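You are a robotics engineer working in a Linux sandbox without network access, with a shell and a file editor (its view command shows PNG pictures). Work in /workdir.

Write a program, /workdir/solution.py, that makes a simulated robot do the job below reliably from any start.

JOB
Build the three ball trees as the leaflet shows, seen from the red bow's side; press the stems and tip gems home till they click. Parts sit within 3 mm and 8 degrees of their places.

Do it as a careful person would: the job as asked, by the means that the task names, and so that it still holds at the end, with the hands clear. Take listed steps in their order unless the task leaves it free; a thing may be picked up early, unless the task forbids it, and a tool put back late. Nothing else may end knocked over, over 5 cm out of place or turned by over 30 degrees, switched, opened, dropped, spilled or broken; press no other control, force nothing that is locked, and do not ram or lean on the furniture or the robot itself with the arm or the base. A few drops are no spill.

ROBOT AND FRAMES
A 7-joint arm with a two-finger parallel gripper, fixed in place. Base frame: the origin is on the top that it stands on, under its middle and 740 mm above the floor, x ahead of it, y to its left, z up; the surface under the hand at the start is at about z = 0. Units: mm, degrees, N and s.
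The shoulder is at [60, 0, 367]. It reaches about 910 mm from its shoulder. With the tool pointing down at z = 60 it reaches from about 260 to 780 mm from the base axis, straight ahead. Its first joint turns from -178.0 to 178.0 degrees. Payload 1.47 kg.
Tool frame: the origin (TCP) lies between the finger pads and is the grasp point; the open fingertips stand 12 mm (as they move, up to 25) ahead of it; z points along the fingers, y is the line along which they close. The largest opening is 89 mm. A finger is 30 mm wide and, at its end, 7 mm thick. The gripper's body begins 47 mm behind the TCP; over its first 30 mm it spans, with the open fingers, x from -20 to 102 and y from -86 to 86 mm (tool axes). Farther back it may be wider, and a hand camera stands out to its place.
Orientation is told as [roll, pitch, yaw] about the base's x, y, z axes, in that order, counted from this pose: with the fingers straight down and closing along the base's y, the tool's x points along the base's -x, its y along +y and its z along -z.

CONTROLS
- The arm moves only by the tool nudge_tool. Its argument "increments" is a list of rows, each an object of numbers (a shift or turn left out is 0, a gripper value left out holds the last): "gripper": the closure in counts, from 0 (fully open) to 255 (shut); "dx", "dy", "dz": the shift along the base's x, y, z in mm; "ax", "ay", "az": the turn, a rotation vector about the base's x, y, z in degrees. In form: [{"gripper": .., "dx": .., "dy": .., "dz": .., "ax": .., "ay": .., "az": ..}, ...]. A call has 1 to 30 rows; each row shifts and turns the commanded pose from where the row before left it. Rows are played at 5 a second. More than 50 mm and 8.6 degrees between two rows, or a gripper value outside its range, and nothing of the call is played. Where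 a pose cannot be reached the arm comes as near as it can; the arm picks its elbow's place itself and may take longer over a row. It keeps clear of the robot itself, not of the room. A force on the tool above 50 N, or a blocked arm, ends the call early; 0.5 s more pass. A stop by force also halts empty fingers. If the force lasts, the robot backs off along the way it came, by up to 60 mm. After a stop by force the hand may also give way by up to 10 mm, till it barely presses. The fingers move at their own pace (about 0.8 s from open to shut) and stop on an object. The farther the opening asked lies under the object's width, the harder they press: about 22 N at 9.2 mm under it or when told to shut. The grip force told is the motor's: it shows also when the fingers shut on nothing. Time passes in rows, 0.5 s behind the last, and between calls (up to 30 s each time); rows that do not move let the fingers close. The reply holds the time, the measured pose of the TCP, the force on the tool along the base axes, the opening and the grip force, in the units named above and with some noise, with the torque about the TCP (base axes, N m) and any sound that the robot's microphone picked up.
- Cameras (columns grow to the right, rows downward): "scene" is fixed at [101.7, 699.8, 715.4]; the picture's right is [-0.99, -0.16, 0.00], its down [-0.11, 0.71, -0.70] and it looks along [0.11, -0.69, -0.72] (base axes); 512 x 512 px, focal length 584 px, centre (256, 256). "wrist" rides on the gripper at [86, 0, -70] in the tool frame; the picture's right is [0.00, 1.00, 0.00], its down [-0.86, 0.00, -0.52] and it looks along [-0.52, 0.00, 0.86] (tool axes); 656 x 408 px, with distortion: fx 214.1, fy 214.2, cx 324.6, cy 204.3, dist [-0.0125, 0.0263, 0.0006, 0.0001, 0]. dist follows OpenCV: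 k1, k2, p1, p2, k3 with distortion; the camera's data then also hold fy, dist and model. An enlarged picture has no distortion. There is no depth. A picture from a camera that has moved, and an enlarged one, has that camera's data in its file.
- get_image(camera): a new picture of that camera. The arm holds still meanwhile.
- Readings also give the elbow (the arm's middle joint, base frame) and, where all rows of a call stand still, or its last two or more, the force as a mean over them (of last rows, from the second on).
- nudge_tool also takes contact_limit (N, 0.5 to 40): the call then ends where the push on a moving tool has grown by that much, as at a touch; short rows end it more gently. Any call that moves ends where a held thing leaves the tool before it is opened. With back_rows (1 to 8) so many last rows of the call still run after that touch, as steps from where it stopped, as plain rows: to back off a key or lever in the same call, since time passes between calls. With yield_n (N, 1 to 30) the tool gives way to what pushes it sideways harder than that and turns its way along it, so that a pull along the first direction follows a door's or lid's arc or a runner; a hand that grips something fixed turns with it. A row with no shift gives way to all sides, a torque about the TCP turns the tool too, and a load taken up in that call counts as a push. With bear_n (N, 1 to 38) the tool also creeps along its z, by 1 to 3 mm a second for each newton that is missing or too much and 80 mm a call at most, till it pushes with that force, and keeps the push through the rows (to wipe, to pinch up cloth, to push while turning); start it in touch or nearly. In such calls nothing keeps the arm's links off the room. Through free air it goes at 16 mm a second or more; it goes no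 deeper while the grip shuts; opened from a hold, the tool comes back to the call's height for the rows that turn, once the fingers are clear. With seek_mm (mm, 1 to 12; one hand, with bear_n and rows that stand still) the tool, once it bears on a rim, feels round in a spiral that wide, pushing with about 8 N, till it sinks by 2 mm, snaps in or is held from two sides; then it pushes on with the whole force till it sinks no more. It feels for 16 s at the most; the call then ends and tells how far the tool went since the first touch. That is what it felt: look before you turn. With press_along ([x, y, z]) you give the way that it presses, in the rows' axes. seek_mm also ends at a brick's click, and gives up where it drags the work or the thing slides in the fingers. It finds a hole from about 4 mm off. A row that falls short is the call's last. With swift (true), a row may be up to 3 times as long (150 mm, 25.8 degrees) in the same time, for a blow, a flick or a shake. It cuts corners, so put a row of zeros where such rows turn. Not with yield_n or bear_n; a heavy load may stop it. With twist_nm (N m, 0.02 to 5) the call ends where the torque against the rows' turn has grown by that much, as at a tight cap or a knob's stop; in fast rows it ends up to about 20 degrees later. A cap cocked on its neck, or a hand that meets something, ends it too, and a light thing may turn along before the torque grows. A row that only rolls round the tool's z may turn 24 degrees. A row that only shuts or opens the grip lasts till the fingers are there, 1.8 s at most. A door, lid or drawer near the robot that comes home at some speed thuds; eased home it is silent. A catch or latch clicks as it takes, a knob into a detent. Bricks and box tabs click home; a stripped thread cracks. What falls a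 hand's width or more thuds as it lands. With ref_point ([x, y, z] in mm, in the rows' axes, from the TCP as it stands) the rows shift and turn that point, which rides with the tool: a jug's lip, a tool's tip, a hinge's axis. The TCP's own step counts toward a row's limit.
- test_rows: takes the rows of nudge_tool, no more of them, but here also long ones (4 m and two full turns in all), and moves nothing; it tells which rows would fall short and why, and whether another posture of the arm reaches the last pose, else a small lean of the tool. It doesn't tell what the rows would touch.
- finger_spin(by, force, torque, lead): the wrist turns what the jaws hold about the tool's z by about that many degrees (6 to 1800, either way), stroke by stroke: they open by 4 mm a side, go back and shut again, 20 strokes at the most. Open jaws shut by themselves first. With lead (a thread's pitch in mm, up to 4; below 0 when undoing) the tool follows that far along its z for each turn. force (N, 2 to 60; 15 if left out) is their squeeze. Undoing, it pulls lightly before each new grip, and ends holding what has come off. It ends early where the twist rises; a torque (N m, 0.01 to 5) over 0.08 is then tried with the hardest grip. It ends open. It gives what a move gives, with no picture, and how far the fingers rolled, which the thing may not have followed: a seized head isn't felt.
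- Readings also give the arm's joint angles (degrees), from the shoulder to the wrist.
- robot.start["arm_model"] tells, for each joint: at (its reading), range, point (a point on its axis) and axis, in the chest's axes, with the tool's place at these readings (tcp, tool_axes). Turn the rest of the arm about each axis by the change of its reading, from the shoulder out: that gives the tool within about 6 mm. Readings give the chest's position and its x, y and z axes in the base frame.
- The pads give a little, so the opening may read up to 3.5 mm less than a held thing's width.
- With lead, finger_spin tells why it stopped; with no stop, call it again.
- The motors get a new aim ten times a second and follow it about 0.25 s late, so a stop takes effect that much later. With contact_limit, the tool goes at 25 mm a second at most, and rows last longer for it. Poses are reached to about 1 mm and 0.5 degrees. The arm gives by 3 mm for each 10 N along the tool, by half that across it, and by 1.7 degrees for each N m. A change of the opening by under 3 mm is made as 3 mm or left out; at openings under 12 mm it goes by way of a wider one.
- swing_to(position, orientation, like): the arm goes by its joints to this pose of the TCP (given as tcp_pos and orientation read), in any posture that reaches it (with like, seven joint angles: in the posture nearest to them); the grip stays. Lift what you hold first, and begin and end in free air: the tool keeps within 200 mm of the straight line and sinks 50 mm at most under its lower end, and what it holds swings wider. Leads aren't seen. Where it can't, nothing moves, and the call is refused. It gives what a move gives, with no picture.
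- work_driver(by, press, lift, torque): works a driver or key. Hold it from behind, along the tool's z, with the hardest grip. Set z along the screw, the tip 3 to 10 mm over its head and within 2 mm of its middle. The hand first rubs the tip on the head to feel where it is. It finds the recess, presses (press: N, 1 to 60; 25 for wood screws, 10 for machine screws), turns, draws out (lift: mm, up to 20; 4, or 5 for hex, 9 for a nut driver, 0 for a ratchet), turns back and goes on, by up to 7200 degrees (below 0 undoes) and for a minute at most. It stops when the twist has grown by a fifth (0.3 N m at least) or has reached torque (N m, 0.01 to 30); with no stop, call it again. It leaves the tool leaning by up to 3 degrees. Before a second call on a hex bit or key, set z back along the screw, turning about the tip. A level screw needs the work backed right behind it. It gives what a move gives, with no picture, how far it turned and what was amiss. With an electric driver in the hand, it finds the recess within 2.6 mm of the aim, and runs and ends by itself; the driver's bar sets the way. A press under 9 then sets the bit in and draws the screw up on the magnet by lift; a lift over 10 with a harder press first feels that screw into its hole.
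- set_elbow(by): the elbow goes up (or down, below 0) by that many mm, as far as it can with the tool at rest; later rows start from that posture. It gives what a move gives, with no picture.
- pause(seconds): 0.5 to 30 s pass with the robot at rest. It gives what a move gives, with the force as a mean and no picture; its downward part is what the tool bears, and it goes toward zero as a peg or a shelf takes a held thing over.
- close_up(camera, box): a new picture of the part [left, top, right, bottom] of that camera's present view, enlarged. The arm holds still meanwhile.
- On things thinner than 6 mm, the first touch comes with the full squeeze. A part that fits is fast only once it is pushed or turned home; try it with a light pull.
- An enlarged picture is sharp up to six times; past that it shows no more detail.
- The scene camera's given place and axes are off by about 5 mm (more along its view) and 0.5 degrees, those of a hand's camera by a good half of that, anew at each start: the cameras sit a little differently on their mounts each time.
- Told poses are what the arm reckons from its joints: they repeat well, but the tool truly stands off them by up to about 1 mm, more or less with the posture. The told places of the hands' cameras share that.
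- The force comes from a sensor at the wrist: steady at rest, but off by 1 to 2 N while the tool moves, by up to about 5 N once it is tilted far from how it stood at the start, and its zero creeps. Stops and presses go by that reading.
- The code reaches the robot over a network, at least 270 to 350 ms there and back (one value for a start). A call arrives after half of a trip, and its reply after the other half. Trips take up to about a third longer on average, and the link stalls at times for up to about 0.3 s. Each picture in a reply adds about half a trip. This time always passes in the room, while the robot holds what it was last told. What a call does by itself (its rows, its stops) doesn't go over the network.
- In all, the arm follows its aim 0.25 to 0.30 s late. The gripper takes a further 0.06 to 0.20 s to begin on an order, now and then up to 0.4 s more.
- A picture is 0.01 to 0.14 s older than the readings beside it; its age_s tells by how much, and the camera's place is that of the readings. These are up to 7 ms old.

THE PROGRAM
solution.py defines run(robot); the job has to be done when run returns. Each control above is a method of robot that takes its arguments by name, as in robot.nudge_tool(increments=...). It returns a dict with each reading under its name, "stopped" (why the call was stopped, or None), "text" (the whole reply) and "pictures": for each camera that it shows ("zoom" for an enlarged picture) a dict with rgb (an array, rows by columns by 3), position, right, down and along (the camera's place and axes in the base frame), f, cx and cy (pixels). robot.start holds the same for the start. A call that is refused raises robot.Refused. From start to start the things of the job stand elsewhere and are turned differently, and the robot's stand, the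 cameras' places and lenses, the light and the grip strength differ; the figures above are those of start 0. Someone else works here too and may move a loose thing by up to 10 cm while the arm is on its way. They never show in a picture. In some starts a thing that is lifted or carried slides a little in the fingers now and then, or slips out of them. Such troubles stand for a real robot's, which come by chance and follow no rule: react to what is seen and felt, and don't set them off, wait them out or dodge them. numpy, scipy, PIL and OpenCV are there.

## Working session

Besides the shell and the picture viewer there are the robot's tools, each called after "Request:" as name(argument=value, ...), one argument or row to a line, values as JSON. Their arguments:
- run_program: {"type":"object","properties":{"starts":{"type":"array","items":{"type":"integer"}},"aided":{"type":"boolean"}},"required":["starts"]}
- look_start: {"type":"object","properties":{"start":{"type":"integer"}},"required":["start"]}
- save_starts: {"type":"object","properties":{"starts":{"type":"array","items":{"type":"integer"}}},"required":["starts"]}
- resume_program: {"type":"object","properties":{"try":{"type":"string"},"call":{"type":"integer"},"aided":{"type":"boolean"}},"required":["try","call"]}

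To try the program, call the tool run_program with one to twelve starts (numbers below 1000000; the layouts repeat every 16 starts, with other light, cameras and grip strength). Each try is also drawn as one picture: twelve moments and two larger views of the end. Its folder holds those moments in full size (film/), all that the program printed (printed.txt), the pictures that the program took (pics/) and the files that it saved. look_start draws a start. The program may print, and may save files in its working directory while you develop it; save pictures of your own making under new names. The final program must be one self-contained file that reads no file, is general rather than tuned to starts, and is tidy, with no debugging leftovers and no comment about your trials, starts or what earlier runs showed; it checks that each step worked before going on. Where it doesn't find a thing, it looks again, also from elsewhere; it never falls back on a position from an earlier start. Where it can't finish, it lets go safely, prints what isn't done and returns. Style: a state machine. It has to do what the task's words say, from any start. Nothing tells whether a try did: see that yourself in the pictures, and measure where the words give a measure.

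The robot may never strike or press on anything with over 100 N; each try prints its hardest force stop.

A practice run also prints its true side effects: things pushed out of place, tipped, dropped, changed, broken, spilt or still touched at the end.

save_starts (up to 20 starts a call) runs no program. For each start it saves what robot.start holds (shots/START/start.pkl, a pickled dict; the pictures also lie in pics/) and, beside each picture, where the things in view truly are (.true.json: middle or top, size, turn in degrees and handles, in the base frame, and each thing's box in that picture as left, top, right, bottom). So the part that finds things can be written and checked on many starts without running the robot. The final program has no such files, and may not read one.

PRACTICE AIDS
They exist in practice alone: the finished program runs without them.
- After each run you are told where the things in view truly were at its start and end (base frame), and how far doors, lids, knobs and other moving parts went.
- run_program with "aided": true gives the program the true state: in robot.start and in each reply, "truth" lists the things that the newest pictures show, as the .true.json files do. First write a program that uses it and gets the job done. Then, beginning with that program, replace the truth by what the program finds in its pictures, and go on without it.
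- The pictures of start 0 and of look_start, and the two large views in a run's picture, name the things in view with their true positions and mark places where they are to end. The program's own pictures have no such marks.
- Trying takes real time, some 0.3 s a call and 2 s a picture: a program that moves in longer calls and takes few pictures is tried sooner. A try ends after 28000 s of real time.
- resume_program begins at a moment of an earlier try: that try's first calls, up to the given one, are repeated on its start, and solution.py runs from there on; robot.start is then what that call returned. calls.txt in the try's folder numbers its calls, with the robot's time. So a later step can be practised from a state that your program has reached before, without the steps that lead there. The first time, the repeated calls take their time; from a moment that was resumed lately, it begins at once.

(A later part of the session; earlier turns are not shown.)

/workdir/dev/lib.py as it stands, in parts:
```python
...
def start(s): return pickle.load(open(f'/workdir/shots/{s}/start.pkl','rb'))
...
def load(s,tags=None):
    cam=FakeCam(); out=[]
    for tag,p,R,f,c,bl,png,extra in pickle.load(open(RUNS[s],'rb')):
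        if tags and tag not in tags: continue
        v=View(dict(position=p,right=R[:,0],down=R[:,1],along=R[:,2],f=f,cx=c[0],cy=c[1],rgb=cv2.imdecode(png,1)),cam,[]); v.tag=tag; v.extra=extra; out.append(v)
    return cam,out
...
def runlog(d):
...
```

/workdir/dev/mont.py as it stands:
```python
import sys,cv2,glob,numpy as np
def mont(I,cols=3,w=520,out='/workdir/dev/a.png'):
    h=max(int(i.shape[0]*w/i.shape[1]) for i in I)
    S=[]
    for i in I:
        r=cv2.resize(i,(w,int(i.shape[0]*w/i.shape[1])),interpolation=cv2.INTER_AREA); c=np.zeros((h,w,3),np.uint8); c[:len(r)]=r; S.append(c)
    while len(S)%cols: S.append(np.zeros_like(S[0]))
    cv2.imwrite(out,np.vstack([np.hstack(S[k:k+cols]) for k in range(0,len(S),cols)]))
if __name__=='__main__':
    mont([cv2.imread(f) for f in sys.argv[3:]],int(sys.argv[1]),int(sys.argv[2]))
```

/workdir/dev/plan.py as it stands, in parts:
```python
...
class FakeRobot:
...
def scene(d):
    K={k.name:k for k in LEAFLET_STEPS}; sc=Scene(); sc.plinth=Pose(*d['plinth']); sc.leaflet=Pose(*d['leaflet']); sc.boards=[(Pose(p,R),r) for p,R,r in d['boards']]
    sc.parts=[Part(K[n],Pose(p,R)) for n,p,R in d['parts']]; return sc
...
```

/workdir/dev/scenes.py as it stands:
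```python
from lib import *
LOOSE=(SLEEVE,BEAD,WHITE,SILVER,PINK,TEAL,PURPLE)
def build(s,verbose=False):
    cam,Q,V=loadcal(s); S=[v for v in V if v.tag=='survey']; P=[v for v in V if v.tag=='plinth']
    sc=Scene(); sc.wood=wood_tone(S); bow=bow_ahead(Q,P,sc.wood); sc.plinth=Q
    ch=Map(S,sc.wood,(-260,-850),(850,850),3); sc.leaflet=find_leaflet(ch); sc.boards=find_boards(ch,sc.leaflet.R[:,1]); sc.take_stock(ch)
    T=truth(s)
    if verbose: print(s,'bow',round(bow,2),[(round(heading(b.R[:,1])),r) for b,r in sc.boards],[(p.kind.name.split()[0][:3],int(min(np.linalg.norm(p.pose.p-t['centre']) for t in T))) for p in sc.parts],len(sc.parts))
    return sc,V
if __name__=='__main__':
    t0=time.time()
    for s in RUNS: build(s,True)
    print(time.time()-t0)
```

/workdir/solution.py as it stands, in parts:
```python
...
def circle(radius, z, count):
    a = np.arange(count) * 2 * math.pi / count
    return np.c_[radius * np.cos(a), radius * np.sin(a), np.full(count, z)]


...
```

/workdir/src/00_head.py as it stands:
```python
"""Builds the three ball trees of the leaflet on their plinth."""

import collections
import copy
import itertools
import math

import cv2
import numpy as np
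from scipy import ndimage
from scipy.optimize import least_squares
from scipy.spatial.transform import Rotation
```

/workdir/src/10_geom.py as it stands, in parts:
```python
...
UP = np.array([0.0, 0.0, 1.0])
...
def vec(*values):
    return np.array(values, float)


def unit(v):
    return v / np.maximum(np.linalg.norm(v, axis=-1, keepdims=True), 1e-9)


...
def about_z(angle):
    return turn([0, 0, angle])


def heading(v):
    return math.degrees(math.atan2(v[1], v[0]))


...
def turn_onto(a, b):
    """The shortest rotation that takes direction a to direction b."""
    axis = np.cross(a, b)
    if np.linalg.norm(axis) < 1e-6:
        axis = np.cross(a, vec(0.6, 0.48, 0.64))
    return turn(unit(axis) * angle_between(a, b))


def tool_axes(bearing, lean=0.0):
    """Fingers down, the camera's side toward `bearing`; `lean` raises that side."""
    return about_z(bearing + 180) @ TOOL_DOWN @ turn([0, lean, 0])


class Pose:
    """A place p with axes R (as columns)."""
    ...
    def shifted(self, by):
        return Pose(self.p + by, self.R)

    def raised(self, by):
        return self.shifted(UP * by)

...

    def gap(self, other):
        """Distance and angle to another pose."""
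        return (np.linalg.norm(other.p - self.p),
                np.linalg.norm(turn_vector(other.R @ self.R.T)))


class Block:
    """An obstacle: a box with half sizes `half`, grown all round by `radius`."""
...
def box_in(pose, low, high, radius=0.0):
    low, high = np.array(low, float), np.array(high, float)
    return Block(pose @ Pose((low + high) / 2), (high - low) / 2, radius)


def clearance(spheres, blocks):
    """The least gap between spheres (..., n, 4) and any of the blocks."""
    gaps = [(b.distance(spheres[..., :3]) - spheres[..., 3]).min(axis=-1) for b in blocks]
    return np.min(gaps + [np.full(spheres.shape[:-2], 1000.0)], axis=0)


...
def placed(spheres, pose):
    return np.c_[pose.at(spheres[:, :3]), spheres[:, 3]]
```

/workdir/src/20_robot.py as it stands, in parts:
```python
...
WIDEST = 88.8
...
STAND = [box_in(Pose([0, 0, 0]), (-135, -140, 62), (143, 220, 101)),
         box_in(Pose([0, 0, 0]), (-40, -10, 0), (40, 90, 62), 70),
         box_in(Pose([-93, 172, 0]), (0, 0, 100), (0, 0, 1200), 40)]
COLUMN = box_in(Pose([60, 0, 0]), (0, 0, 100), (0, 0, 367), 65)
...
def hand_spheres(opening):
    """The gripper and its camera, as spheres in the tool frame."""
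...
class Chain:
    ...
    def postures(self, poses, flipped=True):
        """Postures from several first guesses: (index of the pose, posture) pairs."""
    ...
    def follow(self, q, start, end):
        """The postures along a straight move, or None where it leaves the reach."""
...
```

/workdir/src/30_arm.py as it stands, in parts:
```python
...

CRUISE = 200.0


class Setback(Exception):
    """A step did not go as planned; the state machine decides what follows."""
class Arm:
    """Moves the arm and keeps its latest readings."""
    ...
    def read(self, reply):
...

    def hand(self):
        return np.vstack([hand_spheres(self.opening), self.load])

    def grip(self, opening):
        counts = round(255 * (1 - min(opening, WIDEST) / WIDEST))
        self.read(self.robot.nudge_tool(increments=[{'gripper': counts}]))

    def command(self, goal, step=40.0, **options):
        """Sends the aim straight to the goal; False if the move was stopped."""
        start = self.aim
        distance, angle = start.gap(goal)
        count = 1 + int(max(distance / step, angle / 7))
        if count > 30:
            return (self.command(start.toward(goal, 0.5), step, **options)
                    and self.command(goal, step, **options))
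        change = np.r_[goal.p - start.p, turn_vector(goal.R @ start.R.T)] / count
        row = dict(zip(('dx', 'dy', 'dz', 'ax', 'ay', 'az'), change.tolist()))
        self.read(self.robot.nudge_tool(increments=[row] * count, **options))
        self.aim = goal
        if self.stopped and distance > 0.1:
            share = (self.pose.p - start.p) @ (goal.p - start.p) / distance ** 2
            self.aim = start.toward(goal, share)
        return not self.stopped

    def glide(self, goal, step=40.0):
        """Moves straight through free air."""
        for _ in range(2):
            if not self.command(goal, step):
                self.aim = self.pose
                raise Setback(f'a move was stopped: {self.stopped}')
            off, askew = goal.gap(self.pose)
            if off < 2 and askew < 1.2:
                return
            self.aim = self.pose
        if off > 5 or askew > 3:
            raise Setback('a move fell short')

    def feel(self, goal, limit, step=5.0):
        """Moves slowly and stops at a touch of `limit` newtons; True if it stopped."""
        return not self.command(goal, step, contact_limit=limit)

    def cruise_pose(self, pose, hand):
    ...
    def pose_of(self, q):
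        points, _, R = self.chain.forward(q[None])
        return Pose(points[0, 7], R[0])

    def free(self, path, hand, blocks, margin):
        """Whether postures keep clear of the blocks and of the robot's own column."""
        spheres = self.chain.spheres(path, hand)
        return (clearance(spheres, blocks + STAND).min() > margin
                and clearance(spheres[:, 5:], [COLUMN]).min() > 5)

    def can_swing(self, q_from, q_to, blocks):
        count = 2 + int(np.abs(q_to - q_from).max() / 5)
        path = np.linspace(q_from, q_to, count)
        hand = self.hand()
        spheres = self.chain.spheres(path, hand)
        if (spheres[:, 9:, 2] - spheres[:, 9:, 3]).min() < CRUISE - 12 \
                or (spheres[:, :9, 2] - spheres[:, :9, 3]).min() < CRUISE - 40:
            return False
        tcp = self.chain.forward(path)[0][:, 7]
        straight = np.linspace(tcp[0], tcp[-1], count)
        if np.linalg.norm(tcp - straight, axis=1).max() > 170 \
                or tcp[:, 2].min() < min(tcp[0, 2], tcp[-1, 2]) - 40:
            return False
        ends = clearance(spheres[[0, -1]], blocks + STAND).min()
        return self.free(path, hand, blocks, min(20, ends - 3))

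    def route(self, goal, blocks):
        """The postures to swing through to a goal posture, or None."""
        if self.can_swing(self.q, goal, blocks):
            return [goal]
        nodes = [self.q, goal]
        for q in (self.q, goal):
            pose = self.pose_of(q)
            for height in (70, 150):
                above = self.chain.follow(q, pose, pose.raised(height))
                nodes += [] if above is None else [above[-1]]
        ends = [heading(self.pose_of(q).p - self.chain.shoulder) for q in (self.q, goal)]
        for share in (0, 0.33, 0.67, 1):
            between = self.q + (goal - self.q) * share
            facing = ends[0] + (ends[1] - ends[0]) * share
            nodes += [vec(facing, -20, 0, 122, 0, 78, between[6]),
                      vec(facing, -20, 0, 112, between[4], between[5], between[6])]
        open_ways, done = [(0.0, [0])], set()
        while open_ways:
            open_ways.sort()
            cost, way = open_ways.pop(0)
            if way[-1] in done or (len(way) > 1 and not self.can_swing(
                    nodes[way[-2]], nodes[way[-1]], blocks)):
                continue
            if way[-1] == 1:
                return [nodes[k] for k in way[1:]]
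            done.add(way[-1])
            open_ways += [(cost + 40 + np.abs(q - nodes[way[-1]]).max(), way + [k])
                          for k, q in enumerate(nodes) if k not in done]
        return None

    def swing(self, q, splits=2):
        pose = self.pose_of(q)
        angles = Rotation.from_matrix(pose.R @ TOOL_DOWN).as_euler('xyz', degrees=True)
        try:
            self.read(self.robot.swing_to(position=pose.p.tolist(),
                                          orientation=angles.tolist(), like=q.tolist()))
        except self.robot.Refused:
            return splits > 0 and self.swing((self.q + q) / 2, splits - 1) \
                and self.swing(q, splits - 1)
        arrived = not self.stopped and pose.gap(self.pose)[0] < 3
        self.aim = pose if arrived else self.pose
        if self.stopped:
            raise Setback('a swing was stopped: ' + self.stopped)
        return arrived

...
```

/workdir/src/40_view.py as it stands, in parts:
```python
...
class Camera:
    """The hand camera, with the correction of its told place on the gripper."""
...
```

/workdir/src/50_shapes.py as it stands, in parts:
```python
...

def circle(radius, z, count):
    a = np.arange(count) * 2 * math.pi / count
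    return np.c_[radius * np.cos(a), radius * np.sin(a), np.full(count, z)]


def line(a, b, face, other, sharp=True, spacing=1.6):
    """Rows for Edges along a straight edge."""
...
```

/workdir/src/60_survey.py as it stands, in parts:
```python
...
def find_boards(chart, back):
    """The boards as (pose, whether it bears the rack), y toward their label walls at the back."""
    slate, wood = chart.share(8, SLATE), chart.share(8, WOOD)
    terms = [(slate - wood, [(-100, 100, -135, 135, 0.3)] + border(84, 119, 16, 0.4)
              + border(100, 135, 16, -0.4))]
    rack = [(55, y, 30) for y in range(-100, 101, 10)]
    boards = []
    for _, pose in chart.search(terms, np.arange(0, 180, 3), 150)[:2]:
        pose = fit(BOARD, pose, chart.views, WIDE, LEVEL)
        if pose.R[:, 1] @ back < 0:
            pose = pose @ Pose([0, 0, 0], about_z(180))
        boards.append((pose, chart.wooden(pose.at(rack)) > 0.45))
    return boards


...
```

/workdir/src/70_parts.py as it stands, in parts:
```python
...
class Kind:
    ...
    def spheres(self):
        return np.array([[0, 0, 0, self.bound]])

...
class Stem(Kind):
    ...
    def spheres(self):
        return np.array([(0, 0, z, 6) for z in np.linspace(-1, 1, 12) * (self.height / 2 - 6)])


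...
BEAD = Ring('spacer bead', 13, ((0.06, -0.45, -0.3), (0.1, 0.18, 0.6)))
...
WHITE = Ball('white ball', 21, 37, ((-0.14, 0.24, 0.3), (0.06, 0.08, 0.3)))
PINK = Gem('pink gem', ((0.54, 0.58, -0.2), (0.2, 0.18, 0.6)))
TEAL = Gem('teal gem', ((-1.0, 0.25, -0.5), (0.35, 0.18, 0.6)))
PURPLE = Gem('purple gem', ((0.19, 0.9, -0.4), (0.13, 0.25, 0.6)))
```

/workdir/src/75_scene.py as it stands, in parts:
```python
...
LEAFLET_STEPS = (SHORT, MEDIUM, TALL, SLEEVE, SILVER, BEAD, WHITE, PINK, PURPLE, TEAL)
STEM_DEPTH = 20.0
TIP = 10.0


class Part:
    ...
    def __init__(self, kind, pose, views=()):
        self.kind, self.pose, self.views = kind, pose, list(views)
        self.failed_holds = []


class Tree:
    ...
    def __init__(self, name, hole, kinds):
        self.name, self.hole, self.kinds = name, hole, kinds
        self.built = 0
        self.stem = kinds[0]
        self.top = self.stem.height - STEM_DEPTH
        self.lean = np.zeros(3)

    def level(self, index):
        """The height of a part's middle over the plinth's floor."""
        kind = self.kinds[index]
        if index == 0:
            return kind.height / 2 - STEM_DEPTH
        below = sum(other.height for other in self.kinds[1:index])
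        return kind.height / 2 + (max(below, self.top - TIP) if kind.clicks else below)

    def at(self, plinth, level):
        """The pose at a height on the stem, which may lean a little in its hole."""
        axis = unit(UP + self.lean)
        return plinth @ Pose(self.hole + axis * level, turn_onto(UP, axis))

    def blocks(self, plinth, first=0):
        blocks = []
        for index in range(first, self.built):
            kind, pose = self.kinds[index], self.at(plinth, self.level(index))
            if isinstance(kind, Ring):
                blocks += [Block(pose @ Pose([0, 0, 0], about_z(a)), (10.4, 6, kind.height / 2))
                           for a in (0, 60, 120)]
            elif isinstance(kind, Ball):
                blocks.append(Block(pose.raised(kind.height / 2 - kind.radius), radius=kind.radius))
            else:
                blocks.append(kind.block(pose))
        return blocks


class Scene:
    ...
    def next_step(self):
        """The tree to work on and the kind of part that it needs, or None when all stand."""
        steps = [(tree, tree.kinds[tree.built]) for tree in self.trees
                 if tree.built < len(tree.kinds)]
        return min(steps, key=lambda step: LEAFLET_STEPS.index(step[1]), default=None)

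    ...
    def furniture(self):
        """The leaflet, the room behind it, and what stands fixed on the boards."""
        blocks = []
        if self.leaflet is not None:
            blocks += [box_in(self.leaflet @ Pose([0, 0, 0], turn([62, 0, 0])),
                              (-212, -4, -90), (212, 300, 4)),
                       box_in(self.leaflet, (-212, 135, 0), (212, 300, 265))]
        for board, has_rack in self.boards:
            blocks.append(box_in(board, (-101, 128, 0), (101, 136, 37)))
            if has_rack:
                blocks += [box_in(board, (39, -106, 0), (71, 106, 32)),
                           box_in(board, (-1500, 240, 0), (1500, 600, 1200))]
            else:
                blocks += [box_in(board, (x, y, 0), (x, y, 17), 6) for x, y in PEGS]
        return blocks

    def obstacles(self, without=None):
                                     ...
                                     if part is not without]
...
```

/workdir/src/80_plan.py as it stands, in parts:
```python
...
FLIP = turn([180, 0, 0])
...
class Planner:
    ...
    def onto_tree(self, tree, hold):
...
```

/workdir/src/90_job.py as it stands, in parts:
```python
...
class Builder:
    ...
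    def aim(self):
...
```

View /workdir/dev/a.png

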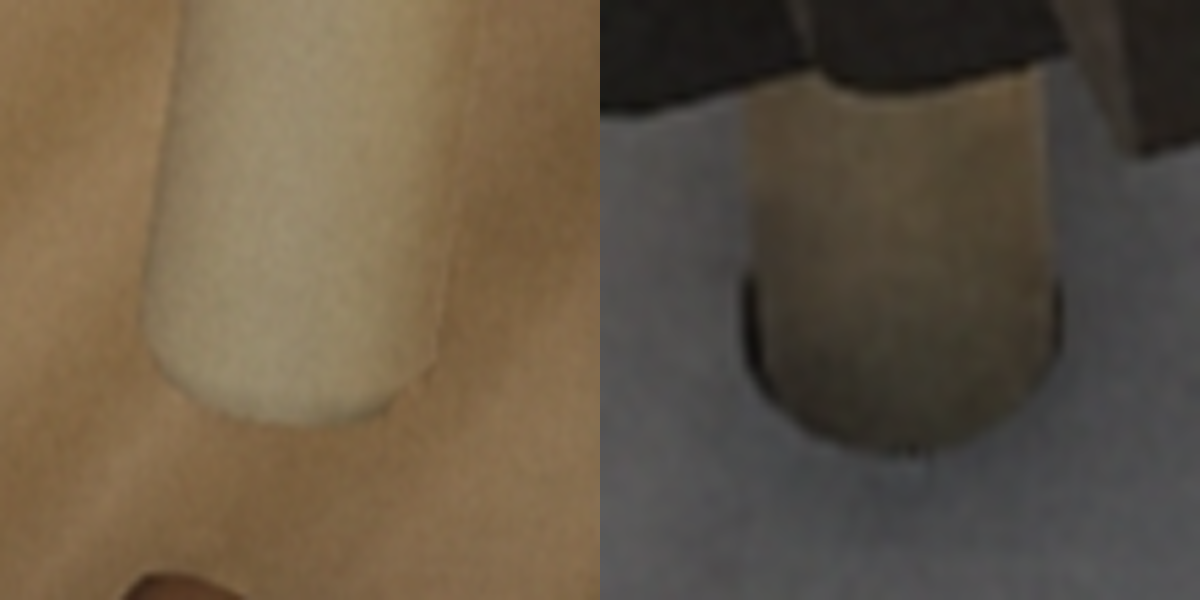

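```bash
cd /workdir && tail -9 runs/013_start2/calls.txt | head -5; cat > dev/e1.py <<'E'

def run(robot):
    np.set_printoptions(precision=2, suppress=True)
    def go(rows, **o):
        r = robot.nudge_tool(increments=[dict(zip(('dx','dy','dz'), map(float, x))) for x in rows], **o)
        return r
    def say(t, r): print(t, r['tcp_pos'], r['force'], r['wrist_torque'], bool(r['stopped']))
    say('rest', robot.pause(seconds=0.5))
    def rub(r, dz):
        c = np.vstack([[0, 0, 0], circle(r, 0, 6), [r, 0, 0], [0, 0, 0]]); c[1:, 2] = -dz
        return go(np.diff(c, axis=0))
    for k in range(4):
        r = rub(1.0, 1.2); say('rub', r)
        r = go([(0, 0, -2.5)] * 3, contact_limit=5); say('  down', r)
        if not r['stopped']: break
    rng = np.random.default_rng(0)
    z0 = 110.3
    for k in range(14):
        off = np.r_[rng.normal(size=2) * 0.8, 0]
        r = go([(0, 0, z0 + 6 - r['tcp_pos'][2])]); r = go([off + (0, 0, -1)]); 
        r = go([(0, 0, -2.4)] * 5, contact_limit=5); p = r['tcp_pos']; n = 0
        while r['stopped'] and n < 4:
            r = rub(1.0 + 0.3 * n, 1.2); f = r['force']; n += 1
            r = go([(0, 0, -2.5)] * 2, contact_limit=5)
        print(k, off[:2], p, 'rubs', n, r['tcp_pos'], r['force'], bool(r['stopped']))
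        r = go([(0, 0, z0 + 6 - r['tcp_pos'][2])]); r = go([np.r_[P0 - np.array(r['tcp_pos'][:2]), 2]])
P0 = np.array([286.4, 258.0])
E
cat src/*.py dev/e1.py > solution.py
```

```text
51 87.5 s close_up
52 88.7 s nudge_tool
53 89.8 s nudge_tool
54 91.5 s nudge_tool
55 92.5 s nudge_tool
```

Request:
resume_program(
  try="013_start1",
  call=54,
)

```text
start 1: the program ran to its end; ended at 254 s after 105 calls; force stops 0; side effects: tree short stem is still touched; picture: runs/015_start1/film.png
truly, at the start (base frame, mm): tree plinth middle [308.0, 178.0, 23.0], turned -73.0 degrees; trunk sleeve middle [112.0, 417.0, 12.0], turned 79.0 degrees; drilled white ball middle [316.0, -231.0, 27.0], turned -70.0 degrees; trunk sleeve middle [281.0, 393.0, 20.0], turned -1.0 degrees; drilled silver ball middle [263.0, -142.0, 32.0], turned -132.0 degrees; spacer bead middle [408.0, -206.0, 15.0], turned 81.0 degrees; drilled white ball middle [231.0, -399.0, 19.0], turned -146.0 degrees; trunk sleeve middle [327.0, 356.0, 12.0], turned -6.0 degrees; drilled silver ball middle [338.0, -326.0, 32.0], turned -28.0 degrees; spacer bead middle [406.0, -307.0, 15.0], turned 26.0 degrees; short stem middle [231.0, 434.0, 53.0], turned -92.0 degrees; tip gem middle [212.0, 536.0, 21.0], turned -163.0 degrees; tall stem middle [316.0, 431.0, 84.0], turned -92.0 degrees; tip gem middle [267.0, 522.0, 21.0], turned 114.0 degrees; medium stem middle [401.0, 427.0, 65.0], turned -92.0 degrees; tip gem middle [233.0, 395.0, 21.0], turned 99.0 degrees
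truly, at the end (base frame, mm): tree plinth middle [307.0, 178.0, 23.0], turned -72.0 degrees; trunk sleeve middle [112.0, 417.0, 12.0], turned 79.0 degrees; drilled white ball middle [316.0, -231.0, 27.0], turned -70.0 degrees; trunk sleeve middle [281.0, 393.0, 20.0], turned -1.0 degrees; drilled silver ball middle [263.0, -142.0, 32.0], turned -132.0 degrees; spacer bead middle [408.0, -206.0, 15.0], turned 81.0 degrees; drilled white ball middle [231.0, -399.0, 19.0], turned -146.0 degrees; trunk sleeve middle [327.0, 356.0, 12.0], turned -6.0 degrees; drilled silver ball middle [338.0, -326.0, 32.0], turned -28.0 degrees; spacer bead middle [406.0, -307.0, 15.0], turned 26.0 degrees; short stem middle [287.0, 258.0, 91.0], turned -118.0 degrees; tip gem middle [212.0, 536.0, 21.0], turned -163.0 degrees; tall stem middle [316.0, 431.0, 84.0], turned -92.0 degrees; tip gem middle [267.0, 522.0, 21.0], turned 114.0 degrees; medium stem middle [401.0, 427.0, 65.0], turned -92.0 degrees; tip gem middle [233.0, 395.0, 21.0], turned 99.0 degrees
rest [286.9, 258.0, 112.4] [0.2, -0.1, -0.1] [-0.04, 0.03, 0.0] False
rub [286.0, 258.0, 111.1] [0.7, -1.4, -1.3] [-0.15, -0.12, 0.0] False
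  down [286.2, 258.0, 104.1] [0.1, -0.5, -0.1] [0.01, 0.01, 0.0] False
0 [ 0.1  -0.11] [286.1, 258.0, 103.1] rubs 0 [286.1, 258.0, 103.1] [0.2, 0.1, -0.1] False
1 [0.51 0.08] [286.9, 258.6, 112.5] rubs 1 [287.2, 259.0, 106.7] [0.6, -1.6, 1.4] False
2 [-0.43  0.29] [286.4, 258.3, 102.9] rubs 0 [286.4, 258.3, 102.9] [0.5, 0.3, -0.3] False
3 [1.04 0.76] [287.2, 258.8, 112.1] rubs 1 [287.2, 259.0, 106.2] [-0.1, -0.3, -0.3] False
4 [-0.56 -1.01] [286.1, 257.5, 104.2] rubs 0 [286.1, 257.5, 104.2] [1.4, 0.7, 1.5] False
5 [-0.5   0.03] [286.7, 258.1, 112.0] rubs 1 [286.8, 258.6, 106.1] [0.3, -0.3, 0.0] False
6 [-1.86 -0.18] [284.2, 258.4, 113.9] rubs 4 [284.5, 257.5, 103.4] [1.6, -0.5, -1.1] True
7 [-1.   -0.59] [285.7, 256.8, 112.2] rubs 1 [285.7, 257.0, 106.2] [-0.1, 0.1, 0.0] False
8 [-0.44 -0.25] [286.3, 257.6, 112.4] rubs 1 [286.4, 257.9, 106.2] [-0.6, -0.2, 0.6] False
9 [0.33 0.83] [287.7, 259.8, 113.9] rubs 4 [287.3, 259.4, 105.1] [0.2, -0.2, 0.4] False
10 [-0.1   1.09] [286.7, 259.5, 103.8] rubs 0 [286.7, 259.5, 103.8] [0.7, 0.5, 0.1] False
11 [-0.53  0.28] [286.4, 258.6, 103.4] rubs 0 [286.4, 258.6, 103.4] [0.9, 0.5, 0.5] False
12 [0.72 0.08] [287.4, 258.3, 112.7] rubs 1 [287.6, 258.9, 106.9] [-0.5, 0.3, 0.5] False
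13 [-0.59 -0.74] [286.6, 257.4, 113.9] rubs 2 [286.6, 257.8, 106.8] [-0.6, 0.9, 0.1] False
```

```bash
cd /workdir
tail -5 runs/013_start0/calls.txt; tail -5 runs/013_start6/calls.txt; cat dev/plan.py | head -40; ls runs/013_start0/film | tail -3; tail -3 runs/013_start0/printed.txt | cut -c1-300
```

```text
164 283.1 s close_up
165 286.5 s nudge_tool
166 288.0 s nudge_tool
167 290.0 s nudge_tool
168 291.9 s nudge_tool
270 437.2 s close_up
271 440.5 s nudge_tool
272 442.0 s nudge_tool
273 443.9 s nudge_tool
274 445.7 s nudge_tool
from scenes import *
from loc import kind_of
import sys
class FakeRobot:
    def __init__(s,st): s.start=st
def lean_of(hold): return round(math.degrees(math.atan2(hold.axis[0],-hold.axis[2])))
def setup(s):
    import os
    sc,V=build(s); g={}
    for v in V:
        if v.tag=='part': g.setdefault(tuple(v.extra['centre']),[]).append(v)
    for p in sc.parts:
        c=min(g,key=lambda c:np.linalg.norm(c-p.pose.p)) if g else None
        if c and np.linalg.norm(c-p.pose.p)<15: p.pose=p.kind.locate(g[c],sc.wood,np.array(c)+UP,4)[0]
    for t in truth(s):
        for k in (SHORT,MEDIUM,TALL):
            if t['name']==k.name: sc.parts.append(Part(k,Pose(np.array(t['centre'])+UP)))
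    return dict(plinth=(sc.plinth.p,sc.plinth.R),leaflet=(sc.leaflet.p,sc.leaflet.R),boards=[(b.p,b.R,r) for b,r in sc.boards],parts=[(p.kind.name,p.pose.p,p.pose.R) for p in sc.parts])
def scene(d):
    K={k.name:k for k in LEAFLET_STEPS}; sc=Scene(); sc.plinth=Pose(*d['plinth']); sc.leaflet=Pose(*d['leaflet']); sc.boards=[(Pose(p,R),r) for p,R,r in d['boards']]
    sc.parts=[Part(K[n],Pose(p,R)) for n,p,R in d['parts']]; return sc
if __name__=='__main__':
    import os
    if not os.path.exists('scenes.pkl'): pickle.dump({s:setup(s) for s in RUNS},open('scenes.pkl','wb'))
    D=pickle.load(open('scenes.pkl','rb'))
    for s in ([int(a) for a in sys.argv[1:]] or sorted(D)):
        sc=scene(D[s]); arm=Arm(FakeRobot(start(s))); pl=Planner(arm,Camera(arm),sc); t0=time.time(); out=[]
        while sc.next_step():
            tree,kind=sc.next_step(); parts=[p for p in sc.parts if p.kind is kind]
            if parts:
                p=parts[0]; r=pl.pick(p,lambda h:first_cost(pl.onto_tree(tree,h))); sc.parts.remove(p); tilt=round(float(angle_between(p.pose.axis,UP)))
                if r is None: out.append(f'{kind.name[:3]}/{tilt} NONE{p.pose.p.round()}')
                else:
                    w=next(pl.onto_tree(tree,r[1])); drop=(w.goal@r[1]).p[2]-sc.plinth.p[2]-tree.level(tree.built)
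                    out.append(f'{kind.name[:3]}/{tilt}:{r[0].cost:.1f},s{angle_between(r[0].goal.axis,-UP):.0f},l{lean_of(r[1])}'+(f',d{drop:.0f}' if drop>4 else ''))
            tree.built+=1
        print(s,round(time.time()-t0),' '.join(out),flush=True)
09_207s.png
10_250s.png
11_292s.png
carry: there is no way to the tree
 [2, 1, 1] real 152 cpu 31
```

```bash
cd /workdir && python3 dev/mont.py 2 700 $(ls runs/013_start0/film/*.png | tail -1) $(ls runs/013_start6/film/*.png | tail -1)
```

```text
(no output)
```

View /workdir/dev/a.png

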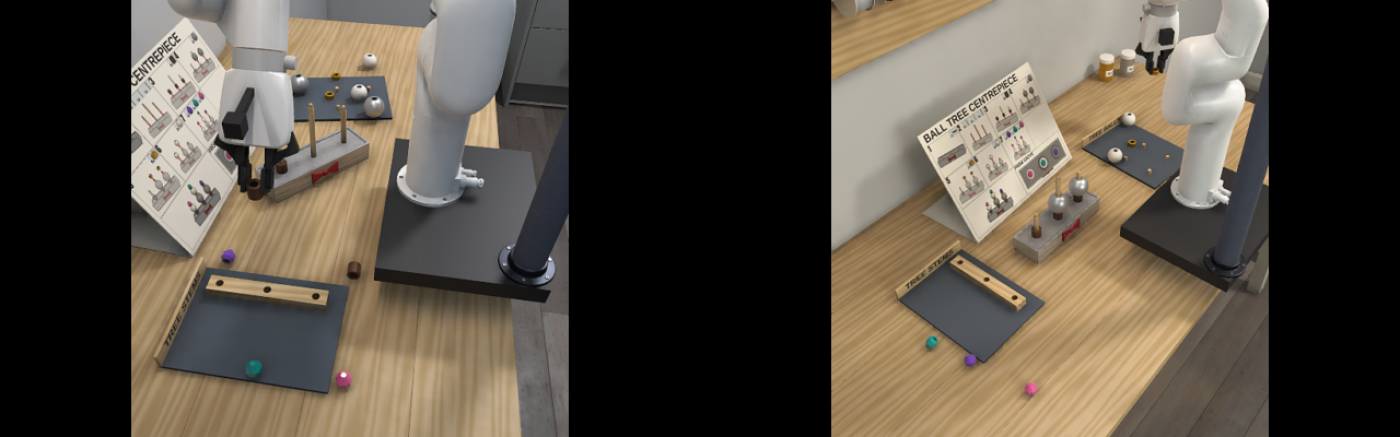

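```bash
cd /workdir/dev && cat > t.py <<'E'
from plan import *
D=pickle.load(open('scenes.pkl','rb')); sc=scene(D[6]); arm=Arm(FakeRobot(start(6))); pl=Planner(arm,Camera(arm),sc)
V=runlog('013_start6'); v=V[-1]; sc.plinth=v.plinth
for t,b in zip(sc.trees,(2,3,3)): t.built=b
sc.parts=[p for p in sc.parts if p.kind in (WHITE,PINK,TEAL,PURPLE)]
tool=Pose([347,-249,242],v.tool.R); i,q=arm.chain.postures([tool]); print(q, heading(tool.R[:,0]))
hold=Pose([0,0,21.65],FLIP); arm.opening=24; arm.load=placed(BEAD.spheres(),hold); arm.q=q[0]
for w in itertools.islice(pl.onto_tree(sc.trees[1],hold),5):
    print(w.cost,w.goal.p,w.top,arm.pose_of(w.top).p,arm.route(w.top,sc.obstacles()))
    s=arm.chain.spheres(w.top[None],arm.hand()); print(clearance(s,sc.obstacles()+STAND),(s[0,9:,2]-s[0,9:,3]).min(),(s[0,:9,2]-s[0,:9,3]).min())
E
python3 t.py
```

```text
[[ -40.81   -9.98   -0.07  142.69   -0.32   47.57   -4.55]
 [ -41.01   -9.98    0.13  142.69   -0.28   47.57   -4.59]
 [ -40.64   -9.98   -0.24  142.69   -0.36   47.57   -4.52]
 [ -81.89   24.41   52.75  110.9   156.52  -56.4  -162.02]
 [   2.29   25.55  -55.78  111.05 -155.09  -56.78  151.04]] -36.10000000000001
0.11047917965503157 [308.68 231.41 143.14] [ 42.67 -18.49   0.25 150.44   0.11  48.05  -4.21] [308.68 231.41 243.3 ] None
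[31.51] 207.99999995267697 348.097507203769
0.11045358926166315 [308.68 231.41 143.14] [ 42.98 -18.49  -0.06 150.44  -0.02  48.05  -4.11] [308.68 231.41 243.3 ] None
[31.51] 207.99999995267254 348.0975072037649
0.11221164400146828 [308.68 231.41 143.14] [ 42.63 -18.49   0.29 150.44   0.13  48.05  10.78] [308.68 231.41 243.3 ] None
[31.51] 207.99999995267999 348.09750734270585
0.11049744018607771 [308.68 231.41 143.14] [ 43.28 -18.49  -0.37 150.44  -0.16  48.05  -4.  ] [308.68 231.41 243.3 ] None
[31.51] 207.99999995268192 348.0975072037746
0.11218685008042178 [308.68 231.41 143.14] [ 42.94 -18.49  -0.01 150.44  -0.01  48.05  10.88] [308.68 231.41 243.3 ] None
[31.51] 207.99999995267316 348.0975073426994
```

```bash
cd /workdir/dev && cat >> t.py <<'E'
for q in (arm.q,w.top):
    s=arm.chain.spheres(q[None],arm.hand()); print(arm.can_swing(q,q+0.01,sc.obstacles()),clearance(s,sc.obstacles()+STAND),clearance(s[:,5:],[COLUMN]),[round(float(clearance(s,[b])[0])) for b in STAND])
path=np.linspace(arm.q,w.top,9); s=arm.chain.spheres(path,arm.hand()); print(clearance(s,sc.obstacles()),clearance(s,STAND),clearance(s[:,5:],[COLUMN]),(s[:,9:,2]-s[:,9:,3]).min(axis=1)); print([ (clearance(s,[b]).min().round(),b.pose.p,b.half) for b in sc.obstacles() if clearance(s,[b]).min()<25])
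E
python3 t.py | tail -4
```

```text
True [108.11] [208.69] [244, 322, 129]
True [31.51] [170.97] [186, 258, 130]
[108.11  64.47  34.49  18.77  17.48  30.29  56.46  56.99  31.51] [128.57 123.74 119.27 116.17 114.94 115.95 119.37 125.16 129.6 ] [208.69 204.05 199.39 194.71 190.01 185.29 180.54 175.77 170.97] [206.7  207.22 207.64 207.95 208.17 208.28 208.29 208.19 208.  ]
[(np.float64(17.0), array([736.98, 536.4 , 600.01]), array([1500.,  180.,  600.]))]
```

```bash
cd /workdir && for f in runs/012_start3; do awk '/^--- .*gem/{p=1} p' $f/full.txt | grep -E 'low |---' | awk '{ if ($1=="---") printf "\n%s: ", $2; else {sub(/^ *low /,""); sub(/left [-0-9.]* /,""); sub(/ (True|False) .*/,""); gsub(/  +/," "); printf "%s; ", $0}}'; echo; done; grep -h -E 'lowered|hold|check' runs/013_start[056]/full.txt | grep -v '\[[0-9]* check' | cut -c1-90 | paste - - - | cut -c1-230 | head -30; cd dev; time python3 plan.py 0 2 6 11 15
```

```text
pink: -3.8 [0. 0. 0.]; 5.8 [ 0.9 -0.8 1.1]; 5.9 [-0.1 -0.3 6.4]; 6.0 [0.3 0.2 8.6]; 6.0 [-0.3 0.2 11.8]; 7.1 [-0.8 -0.3 14.7]; 
purple: -4.2 [0. 0. 0.]; 6.3 [ 0.1 -0.2 0.8]; 6.3 [0.6 0.3 2.6]; 6.4 [-1.4 -0.6 8.6]; 6.5 [-1.5 -0.2 10.4]; 6.4 [-2.2 -1.7 14.9]; 7.3 [-2.3 -0.3 15.1]; 
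teal: -3.6 [0. 0. 0.]; 6.7 [-0.5 0.2 0.6]; 6.8 [-1.1 0. 2.5]; 6.9 [-1.9 1. 7.2]; 7.0 [-2.1 -0.6 9.7]; 7.1 [-3.7 -1.2 14.8]; 7.2 [-3.9 -0.6 16.9]; 8.3 [-4.2 -0.8 19.5]; 
  hold [ 0.35  0.01 -0.01] [-0.04  0.22  0.01] 0.89	  lowered in 20.0 left 0.0 drop 0 [-2.8  0.7 17.2] 1 9	  check [-0.   -0.25  0.59] [ 0.05 -0.11 57.3 ] 0.75
  hold [ 0.05  0.15 -0.26] [ 0.12 -0.29 -0.03] 0.81	  lowered in 20.1 left -0.1 drop 0 [-2.4  0.6 16.3] 1 6	  check [-0.17 -0.18  0.76] [-0.22 -0.01 57.3 ] 0.81
  hold [-0.4  -0.05 -0.05] [ 0.13 -0.29 -0.02] 0.85	  lowered in 20.3 left -0.3 drop 0 [-2.   1.9 16.1] 1 6	  check [ 0.21 -0.16 -0.48] [ 0.03  0.02 57.3 ] 0.79
  hold [1.66 1.27 0.38] [ 0.01 -0.21  0.15] 0.97	  lowered in 69.1 left 0.9 drop 1 [-0.4 -0.3  2.9] 0 2	  check [-0.52  0.05  0.13] [ 0.09  0.17 57.3 ] 0.77
  hold [-0.26  0.72 -0.14] [-0.08 -0.08 -0.03] 0.77	  lowered in 20.1 left -0.1 drop 0 [ 0.3  0.3 16.6] 1 5	  check [ 0.05 -0.23  0.63] [ 0.02 -0.   57.3 ] 0.78
  hold [ 0.39  0.12 -0.27] [ 0.09 -0.2   0.01] 0.82	  lowered in 20.3 left -0.3 drop 0 [-1.6 -2.  15.1] 1 7	  check [0.15 0.31 0.86] [ 0.03  0.06 57.3 ] 0.75
  hold [ 0.03  0.17 -0.08] [-0.12 -0.12  0.02] 0.87	  lowered in 20.0 left -0.0 drop 0 [-2.3 -0.1 15.2] 1 6	  check [ 0.05  0.13 -0.05] [ 0.14  0.01 57.3 ] 0.79
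  hold [ 0.72 -0.4  -0.92] [ 0.01  0.09 -0.  ] 0.92	  lowered in 67.0 left -0.0 drop 3 [-0.6  0.  -0.6] 0 2	  check [ 0.01 -0.48  0.35] [-0.23  0.33 57.3 ] 0.71
  hold [ 0.81  0.03 -1.1 ] [-0.09  1.35  0.02] 0.91	  lowered in 69.0 left -0.0 drop 63 [ 0.  -0.3  0.1] 0 2	  check [ 0.01 -0.31  0.16] [-0.08  0.04 57.3 ] 0.78
  hold [1.6  1.25 0.09] [-0.04  0.39 -0.12] 0.96	  lowered in 85.2 left -0.2 drop 9 [-0.5  0.1  0.1] 0 2	  check [-0.04 -0.12  0.19] [-0.05  0.01 57.3 ] 0.78
  hold [ 0.14 -0.24 -0.67] [ 0.19  1.6  -0.04] 0.81	  lowered in 72.5 left -0.5 drop 36 [-0.2  0.2 -0.2] 0 2	  check [0.42 0.57 0.13] [ 0.19  0.23 57.3 ] 0.64
  hold [ 0.46 -0.89  0.15] [-0.28  0.55  0.  ] 0.77	  lowered in 69.1 left 0.9 drop 1 [-0.9 -0.1  8.4] 0 4	  check [ 0.75 -0.75  0.21] [ 0.15  0.2  57.3 ] 0.65
  hold [0.15 0.52 0.1 ] [-0.11  0.37  0.  ] 0.87	  lowered in 20.2 left -0.2 drop 0 [-3.1 -3.  20.3] 1 10	  check [-0.25 -0.16  0.33] [ 0.32 -0.06 57.3 ] 0.52
  hold [-0.03  0.84 -0.21] [ 0.01 -0.44 -0.01] 0.81	  lowered in 19.9 left 0.1 drop 0 [-2.6 -3.  21.3] 1 10	  check [-0.03  0.22  0.46] [ 0.17  0.07 57.3 ] 0.68
  hold [ 0.85  0.58 -0.02] [-0.12  0.64 -0.02] 0.85	  lowered in 20.1 left -0.1 drop 0 [-3.  -3.7 18.6] 1 7	  check [ 0.84 -0.3  -0.04] [-0.11  0.12 57.3 ] 0.68
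  hold [ 0.12  0.86 -0.69] [ 0.11  0.01 -0.01] 0.84	  lowered in 69.3 left 0.7 drop 1 [-0.1 -0.1  0.2] 0 2	  check [0.34 0.19 0.32] [-0.11  0.26 57.3 ] 0.58
  hold [-0.12  0.8   0.12] [-0.06  3.78 -0.  ] 0.81	  lowered in 71.7 left 0.3 drop 60 [ 0.  -0.2 -0.2] 0 2	  check [ 0.32 -0.06  0.04] [-0.06 -0.03 57.3 ] 0.67
  hold [0.57 0.84 0.11] [-0.15  0.17 -0.02] 0.86	  lowered in 69.6 left 0.4 drop 24 [-0.3  0.1  0. ] 0 2	  check [ 0.36 -0.64  0.53] [-0.12  0.04 57.3 ] 0.78
  hold [-2.07  0.7  -0.3 ] [ 0.04  0.26 -0.  ] 0.82	  lowered in 77.7 left 0.3 drop 30 [ 0.  -0.1  0. ] 0 2	  check [ 0.82 -0.25  0.33] [ 0.04  0.04 57.3 ] 0.6
  hold [-0.86  1.    0.37] [-0.16  1.91  0.03] 0.74	  lowered in 69.7 left 0.3 drop 0 [-0.2  0.   4.1] 0 2	  check [-0.64 -0.38  0.39] [ 0.87  0.14 57.29] 0.65
0 36 sho/0:1.1,s0,l0 med/0:1.4,s10,l-10 tal/0:1.0,s10,l-10 tru/89:4.8,s11,l80 tru/0 NONE[451. 731.  15.] tru/2:2.3,s9,l-10,d24 sil/0:2.3,s10,l-10,d36 sil/1:1.4,s11,l-10 spa/0:1.5,s0,l0 spa/1:1.7,s9,l-10 whi/0:0.5,s0,l0 whi/2:1.0,s8,l-10 pin/0:0.8,s0,l0 pur/90:2.9,s6,l90 tea/0:1.1,s0,l0
2 30 sho/0:0.1,s0,l0 med/0:2.2,s10,l-10 tal/0:1.0,s10,l-10 tru/0:0.2,s0,l0 tru/0:3.8,s10,l-10,d63 tru/0:3.2,s10,l-10,d24 sil/30:5.1,s18,l-30 sil/47:1.6,s17,l-30 spa/0:1.3,s0,l0 spa/2:3.0,s10,l-10 whi/0:0.3,s0,l0 whi/0:1.0,s10,l-10 pin/0:0.4,s0,l0 pur/0:2.4,s10,l-10 tea/90:2.7,s2,l90
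6 24 sho/0:0.0,s0,l0 med/0:0.9,s10,l-10 tal/0:0.1,s0,l0 tru/0:0.3,s0,l0 tru/0:3.3,s0,l0,d66 tru/0:1.9,s10,l-10,d24 sil/0:1.5,s0,l0,d30 sil/0:2.1,s10,l-10 spa/0:0.1,s0,l0 spa/0:1.1,s0,l0 whi/0:0.3,s0,l0 whi/0:0.2,s0,l0 pin/0:0.0,s0,l0 pur/0:1.4,s0,l0 tea/128 NONE[300. 674.  13.]
11 37 sho/0:3.0,s10,l-10 med/0:0.0,s0,l0 tal/0:0.9,s10,l-10 tru/0:2.4,s20,l-20 tru/0:3.8,s10,l-10,d63 tru/1:1.0,s1,l0,d21 sil/0:2.0,s10,l-10,d33 sil/0:1.1,s0,l0 spa/0:1.3,s0,l0 spa/0:0.1,s0,l0 whi/0:2.7,s10,l-10 whi/0:1.0,s10,l-10 pin/0:2.7,s10,l-10 pur/127:4.2,s28,l100 tea/1:0.9,s1,l0
15 27 sho/0:0.1,s0,l0 med/0:0.1,s0,l0 tal/0:0.2,s0,l0 tru/0:0.6,s0,l0 tru/0:3.1,s0,l0,d63 tru/89:2.5,s9,l80,d9 sil/0:2.3,s20,l-20,d36 sil/0:0.1,s0,l0 spa/0:1.4,s0,l0 spa/38 NONE[ 287. -325.   13.] whi/0:0.2,s0,l0 pin/0:0.1,s0,l0 pur/0:0.2,s0,l0 tea/0:0.2,s0,l0
real	2m34.308s
user	2m32.066s
sys	0m2.168s
```

```bash
cd /workdir && cp -r src dev/src_v1 && python3 - <<'E'
import re
def sub(f, a, b, n=1):
    s = open(f).read(); assert s.count(a) >= 1, (f, a); open(f, 'w').write(s.replace(a, b, n))

# geometry: circle moves here
c = '''def circle(radius, z, count):
    a = np.arange(count) * 2 * math.pi / count
    return np.c_[radius * np.cos(a), radius * np.sin(a), np.full(count, z)]


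'''
sub('src/50_shapes.py', c, '')
sub('src/10_geom.py', 'def tool_axes(', c + 'def tool_axes(')
sub('src/10_geom.py', '''    def gap(self, other):''', '''    def spun(self, angle):
        return Pose(self.p, self.R @ about_z(angle))

    def gap(self, other):''')

f = 'src/30_arm.py'
sub(f, '''CRUISE = 200.0
''', '''CRUISE = 200.0
EMPTY = 4.0
''')
sub(f, '''    def hand(self):
        return np.vstack([hand_spheres(self.opening), self.load])

    def grip(self, opening):
        counts = round(255 * (1 - min(opening, WIDEST) / WIDEST))
        self.read(self.robot.nudge_tool(increments=[{'gripper': counts}]))
''', '''    def hand(self):
        return np.vstack([hand_spheres(self.opening), self.load])

    def grip(self, opening):
        counts = round(255 * (1 - min(opening, WIDEST) / WIDEST))
        self.read(self.robot.nudge_tool(increments=[{'gripper': counts}]))

    def nudge(self, steps, **options):
        rows = [dict(zip(('dx', 'dy', 'dz', 'ax', 'ay', 'az'), step.tolist())) for step in steps]
        self.read(self.robot.nudge_tool(increments=rows, **options))
        if len(self.load) and self.opening < EMPTY:
            raise Setback('the part has left the fingers')
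''')
sub(f, '''        row = dict(zip(('dx', 'dy', 'dz', 'ax', 'ay', 'az'), change.tolist()))
        self.read(self.robot.nudge_tool(increments=[row] * count, **options))
''', '''        self.nudge([change] * count, **options)
''')
sub(f, '''    def glide(self, goal, step=40.0):
        """Moves straight through free air."""
        for _ in range(2):
            if not self.command(goal, step):
                self.aim = self.pose
                raise Setback(f'a move was stopped: {self.stopped}')
''', '''    def glide(self, goal, step=40.0, **options):
        """Moves straight through free air."""
        for _ in range(2):
            if not self.command(goal, step, **options):
                raise Setback(f'a move was stopped: {self.stopped}')
''')
sub(f, '''    def feel(self, goal, limit, step=5.0):
        """Moves slowly and stops at a touch of `limit` newtons; True if it stopped."""
        return not self.command(goal, step, contact_limit=limit)
''', '''    def creep(self, goal):
        """Moves straight through air that ought to be free, ready to stop at a touch."""
        self.glide(goal, contact_limit=8)

    def feel(self, goal, step=5.0):
        """Moves slowly toward something; True if it was touched on the way."""
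        return not self.command(goal, step, contact_limit=5)

    def rub(self, radius, sink=1.2):
        """Circles lightly on what the load has touched, so that it slips off an edge."""
        ring = circle(radius, -sink, 6)
        self.nudge(np.diff(np.vstack([UP * 0, ring, ring[0], UP * -sink]), axis=0))
        self.aim = self.aim.raised(-sink)
''')
sub(f, '''    def can_swing(self, q_from, q_to, blocks):''', '''    def can_swing(self, q_from, q_to, blocks, margin):''')
sub(f, '''        ends = clearance(spheres[[0, -1]], blocks + STAND).min()
        return self.free(path, hand, blocks, min(20, ends - 3))
''', '''        first, last = clearance(spheres[[0, -1]], blocks + STAND) - 3
        return self.free(path, hand, blocks, min(margin, first, max(last, 1)))
''')
s = open(f).read(); a = s.index('    def route('); b = s.index('    def swing(')
s = s[:a] + '''    def stopovers(self, goal):
        """Postures that may serve on the way to a goal posture."""
        postures, facings = [], []
        for q in (self.q, goal):
            pose = self.pose_of(q)
            out = (pose.p - self.chain.shoulder) * (1, 1, 0)
            facings.append(heading(out))
            for shift in (UP * 70, UP * 150, UP * 70 - unit(out) * 90, UP * 70 + unit(out) * 90):
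                path = self.chain.follow(q, pose, pose.shifted(shift))
                postures += [] if path is None else [path[-1]]
        for share in (0, 0.33, 0.67, 1):
            wrist = (self.q + (goal - self.q) * share)[4:]
            facing = facings[0] + (facings[1] - facings[0]) * share
            postures += [vec(facing, -20, 0, 122, 0, 78, wrist[2]),
                         vec(facing, -42, 0, 148, 0, 74, wrist[2]),
                         vec(facing, -20, 0, 112, *wrist), vec(facing, -45, 0, 115, *wrist)]
        return postures

    def route(self, goal, blocks):
        """The postures to swing through to a goal posture, or None."""
        if self.can_swing(self.q, goal, blocks, 20):
            return [goal]
        nodes = [self.q, goal] + self.stopovers(goal)
        for margin in (20, 6):
            ways, done = [(0.0, 0.0, [0])], set()
            while ways:
                _, cost, way = heapq.heappop(ways)
                here = nodes[way[-1]]
                if way[-1] in done or (len(way) > 1 and not self.can_swing(
                        nodes[way[-2]], here, blocks, margin)):
                    continue
                if way[-1] == 1:
                    return [nodes[k] for k in way[1:]]
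                done.add(way[-1])
                for k, q in enumerate(nodes):
                    so_far = cost + 40 + np.abs(q - here).max()
                    heapq.heappush(ways, (so_far + np.abs(goal - q).max(), so_far, way + [k]))
        return None

''' + s[b:]
s = s.replace("raise Setback('a swing was stopped: ' + self.stopped)", "raise Setback(f'a swing was stopped: {self.stopped}')")
open(f, 'w').write(s)
sub('src/00_head.py', 'import itertools', 'import heapq\nimport itertools')

f = 'src/75_scene.py'
sub(f, '''STEM_DEPTH = 20.0
TIP = 10.0
''', '''STEM_DEPTH = 20.0
TIP = 10.0
SOCKET = 8.5
''')
sub(f, '''        self.failed_holds = []
''', '')
sub(f, '''        self.built = 0
        self.stem = kinds[0]
        self.top = self.stem.height - STEM_DEPTH
        self.lean = np.zeros(3)
''', '''        self.built, self.abandoned = 0, False
        self.stem = kinds[0]
        self.top = self.stem.height - STEM_DEPTH
''')
sub(f, '''        below = sum(other.height for other in self.kinds[1:index])
        return kind.height / 2 + (max(below, self.top - TIP) if kind.clicks else below)

    def at(self, plinth, level):
        """The pose at a height on the stem, which may lean a little in its hole."""
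        axis = unit(UP + self.lean)
        return plinth @ Pose(self.hole + axis * level, turn_onto(UP, axis))

    def blocks(self, plinth, first=0):
        blocks = []
        for index in range(first, self.built):
''', '''        return kind.height / 2 + (self.top - SOCKET if kind.clicks else self.stack(index))

    def stack(self, count):
        """How high the threaded parts reach among the first so many."""
        return sum(kind.height for kind in self.kinds[1:count])

    def at(self, plinth, level):
        return plinth @ Pose(self.hole + UP * level)

    def blocks(self, plinth):
        blocks = []
        for index in range(self.built):
''')
sub(f, '''Block(pose @ Pose([0, 0, 0], about_z(a)), (10.4, 6, kind.height / 2))
                           for a in (0, 60, 120)]''', '''Block(pose.spun(a), (10.4, 6, kind.height / 2)) for a in (0, 60, 120)]''')
sub(f, '''                 if tree.built < len(tree.kinds)]''', '''                 if tree.built < len(tree.kinds) and not tree.abandoned]''')
sub(f, '''                           box_in(board, (-1500, 240, 0), (1500, 600, 1200))]''', '''                           box_in(board, (-1500, 240, 370), (1500, 600, 1200)),
                           box_in(board, (-1500, 320, 0), (1500, 600, 1200))]''')
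sub('src/60_survey.py', "pose = pose @ Pose([0, 0, 0], about_z(180))", "pose = pose.spun(180)")
E
python3 - <<'E'
import sys; sys.path.insert(0,'/workdir/dev')
from lib import *
arm=Arm(type('R',(),{'start':start(0)})())
for q in ((0,-20,0,122,0,78,0),(0,-42,0,148,0,74,0),(0,-20,0,112,0,0,0),(0,-45,0,115,0,0,0)):
    p=arm.pose_of(vec(*q)); print(p.p,p.axis)
E
```

```text
[436.19   0.02 418.1 ] [-0.  0. -1.]
[329.5    0.05 353.2 ] [-0.  0. -1.]
[603.45  -0.02 793.08] [ 1.   -0.   -0.04]
[391.25  -0.01 957.07] [ 0.94 -0.    0.34]
```

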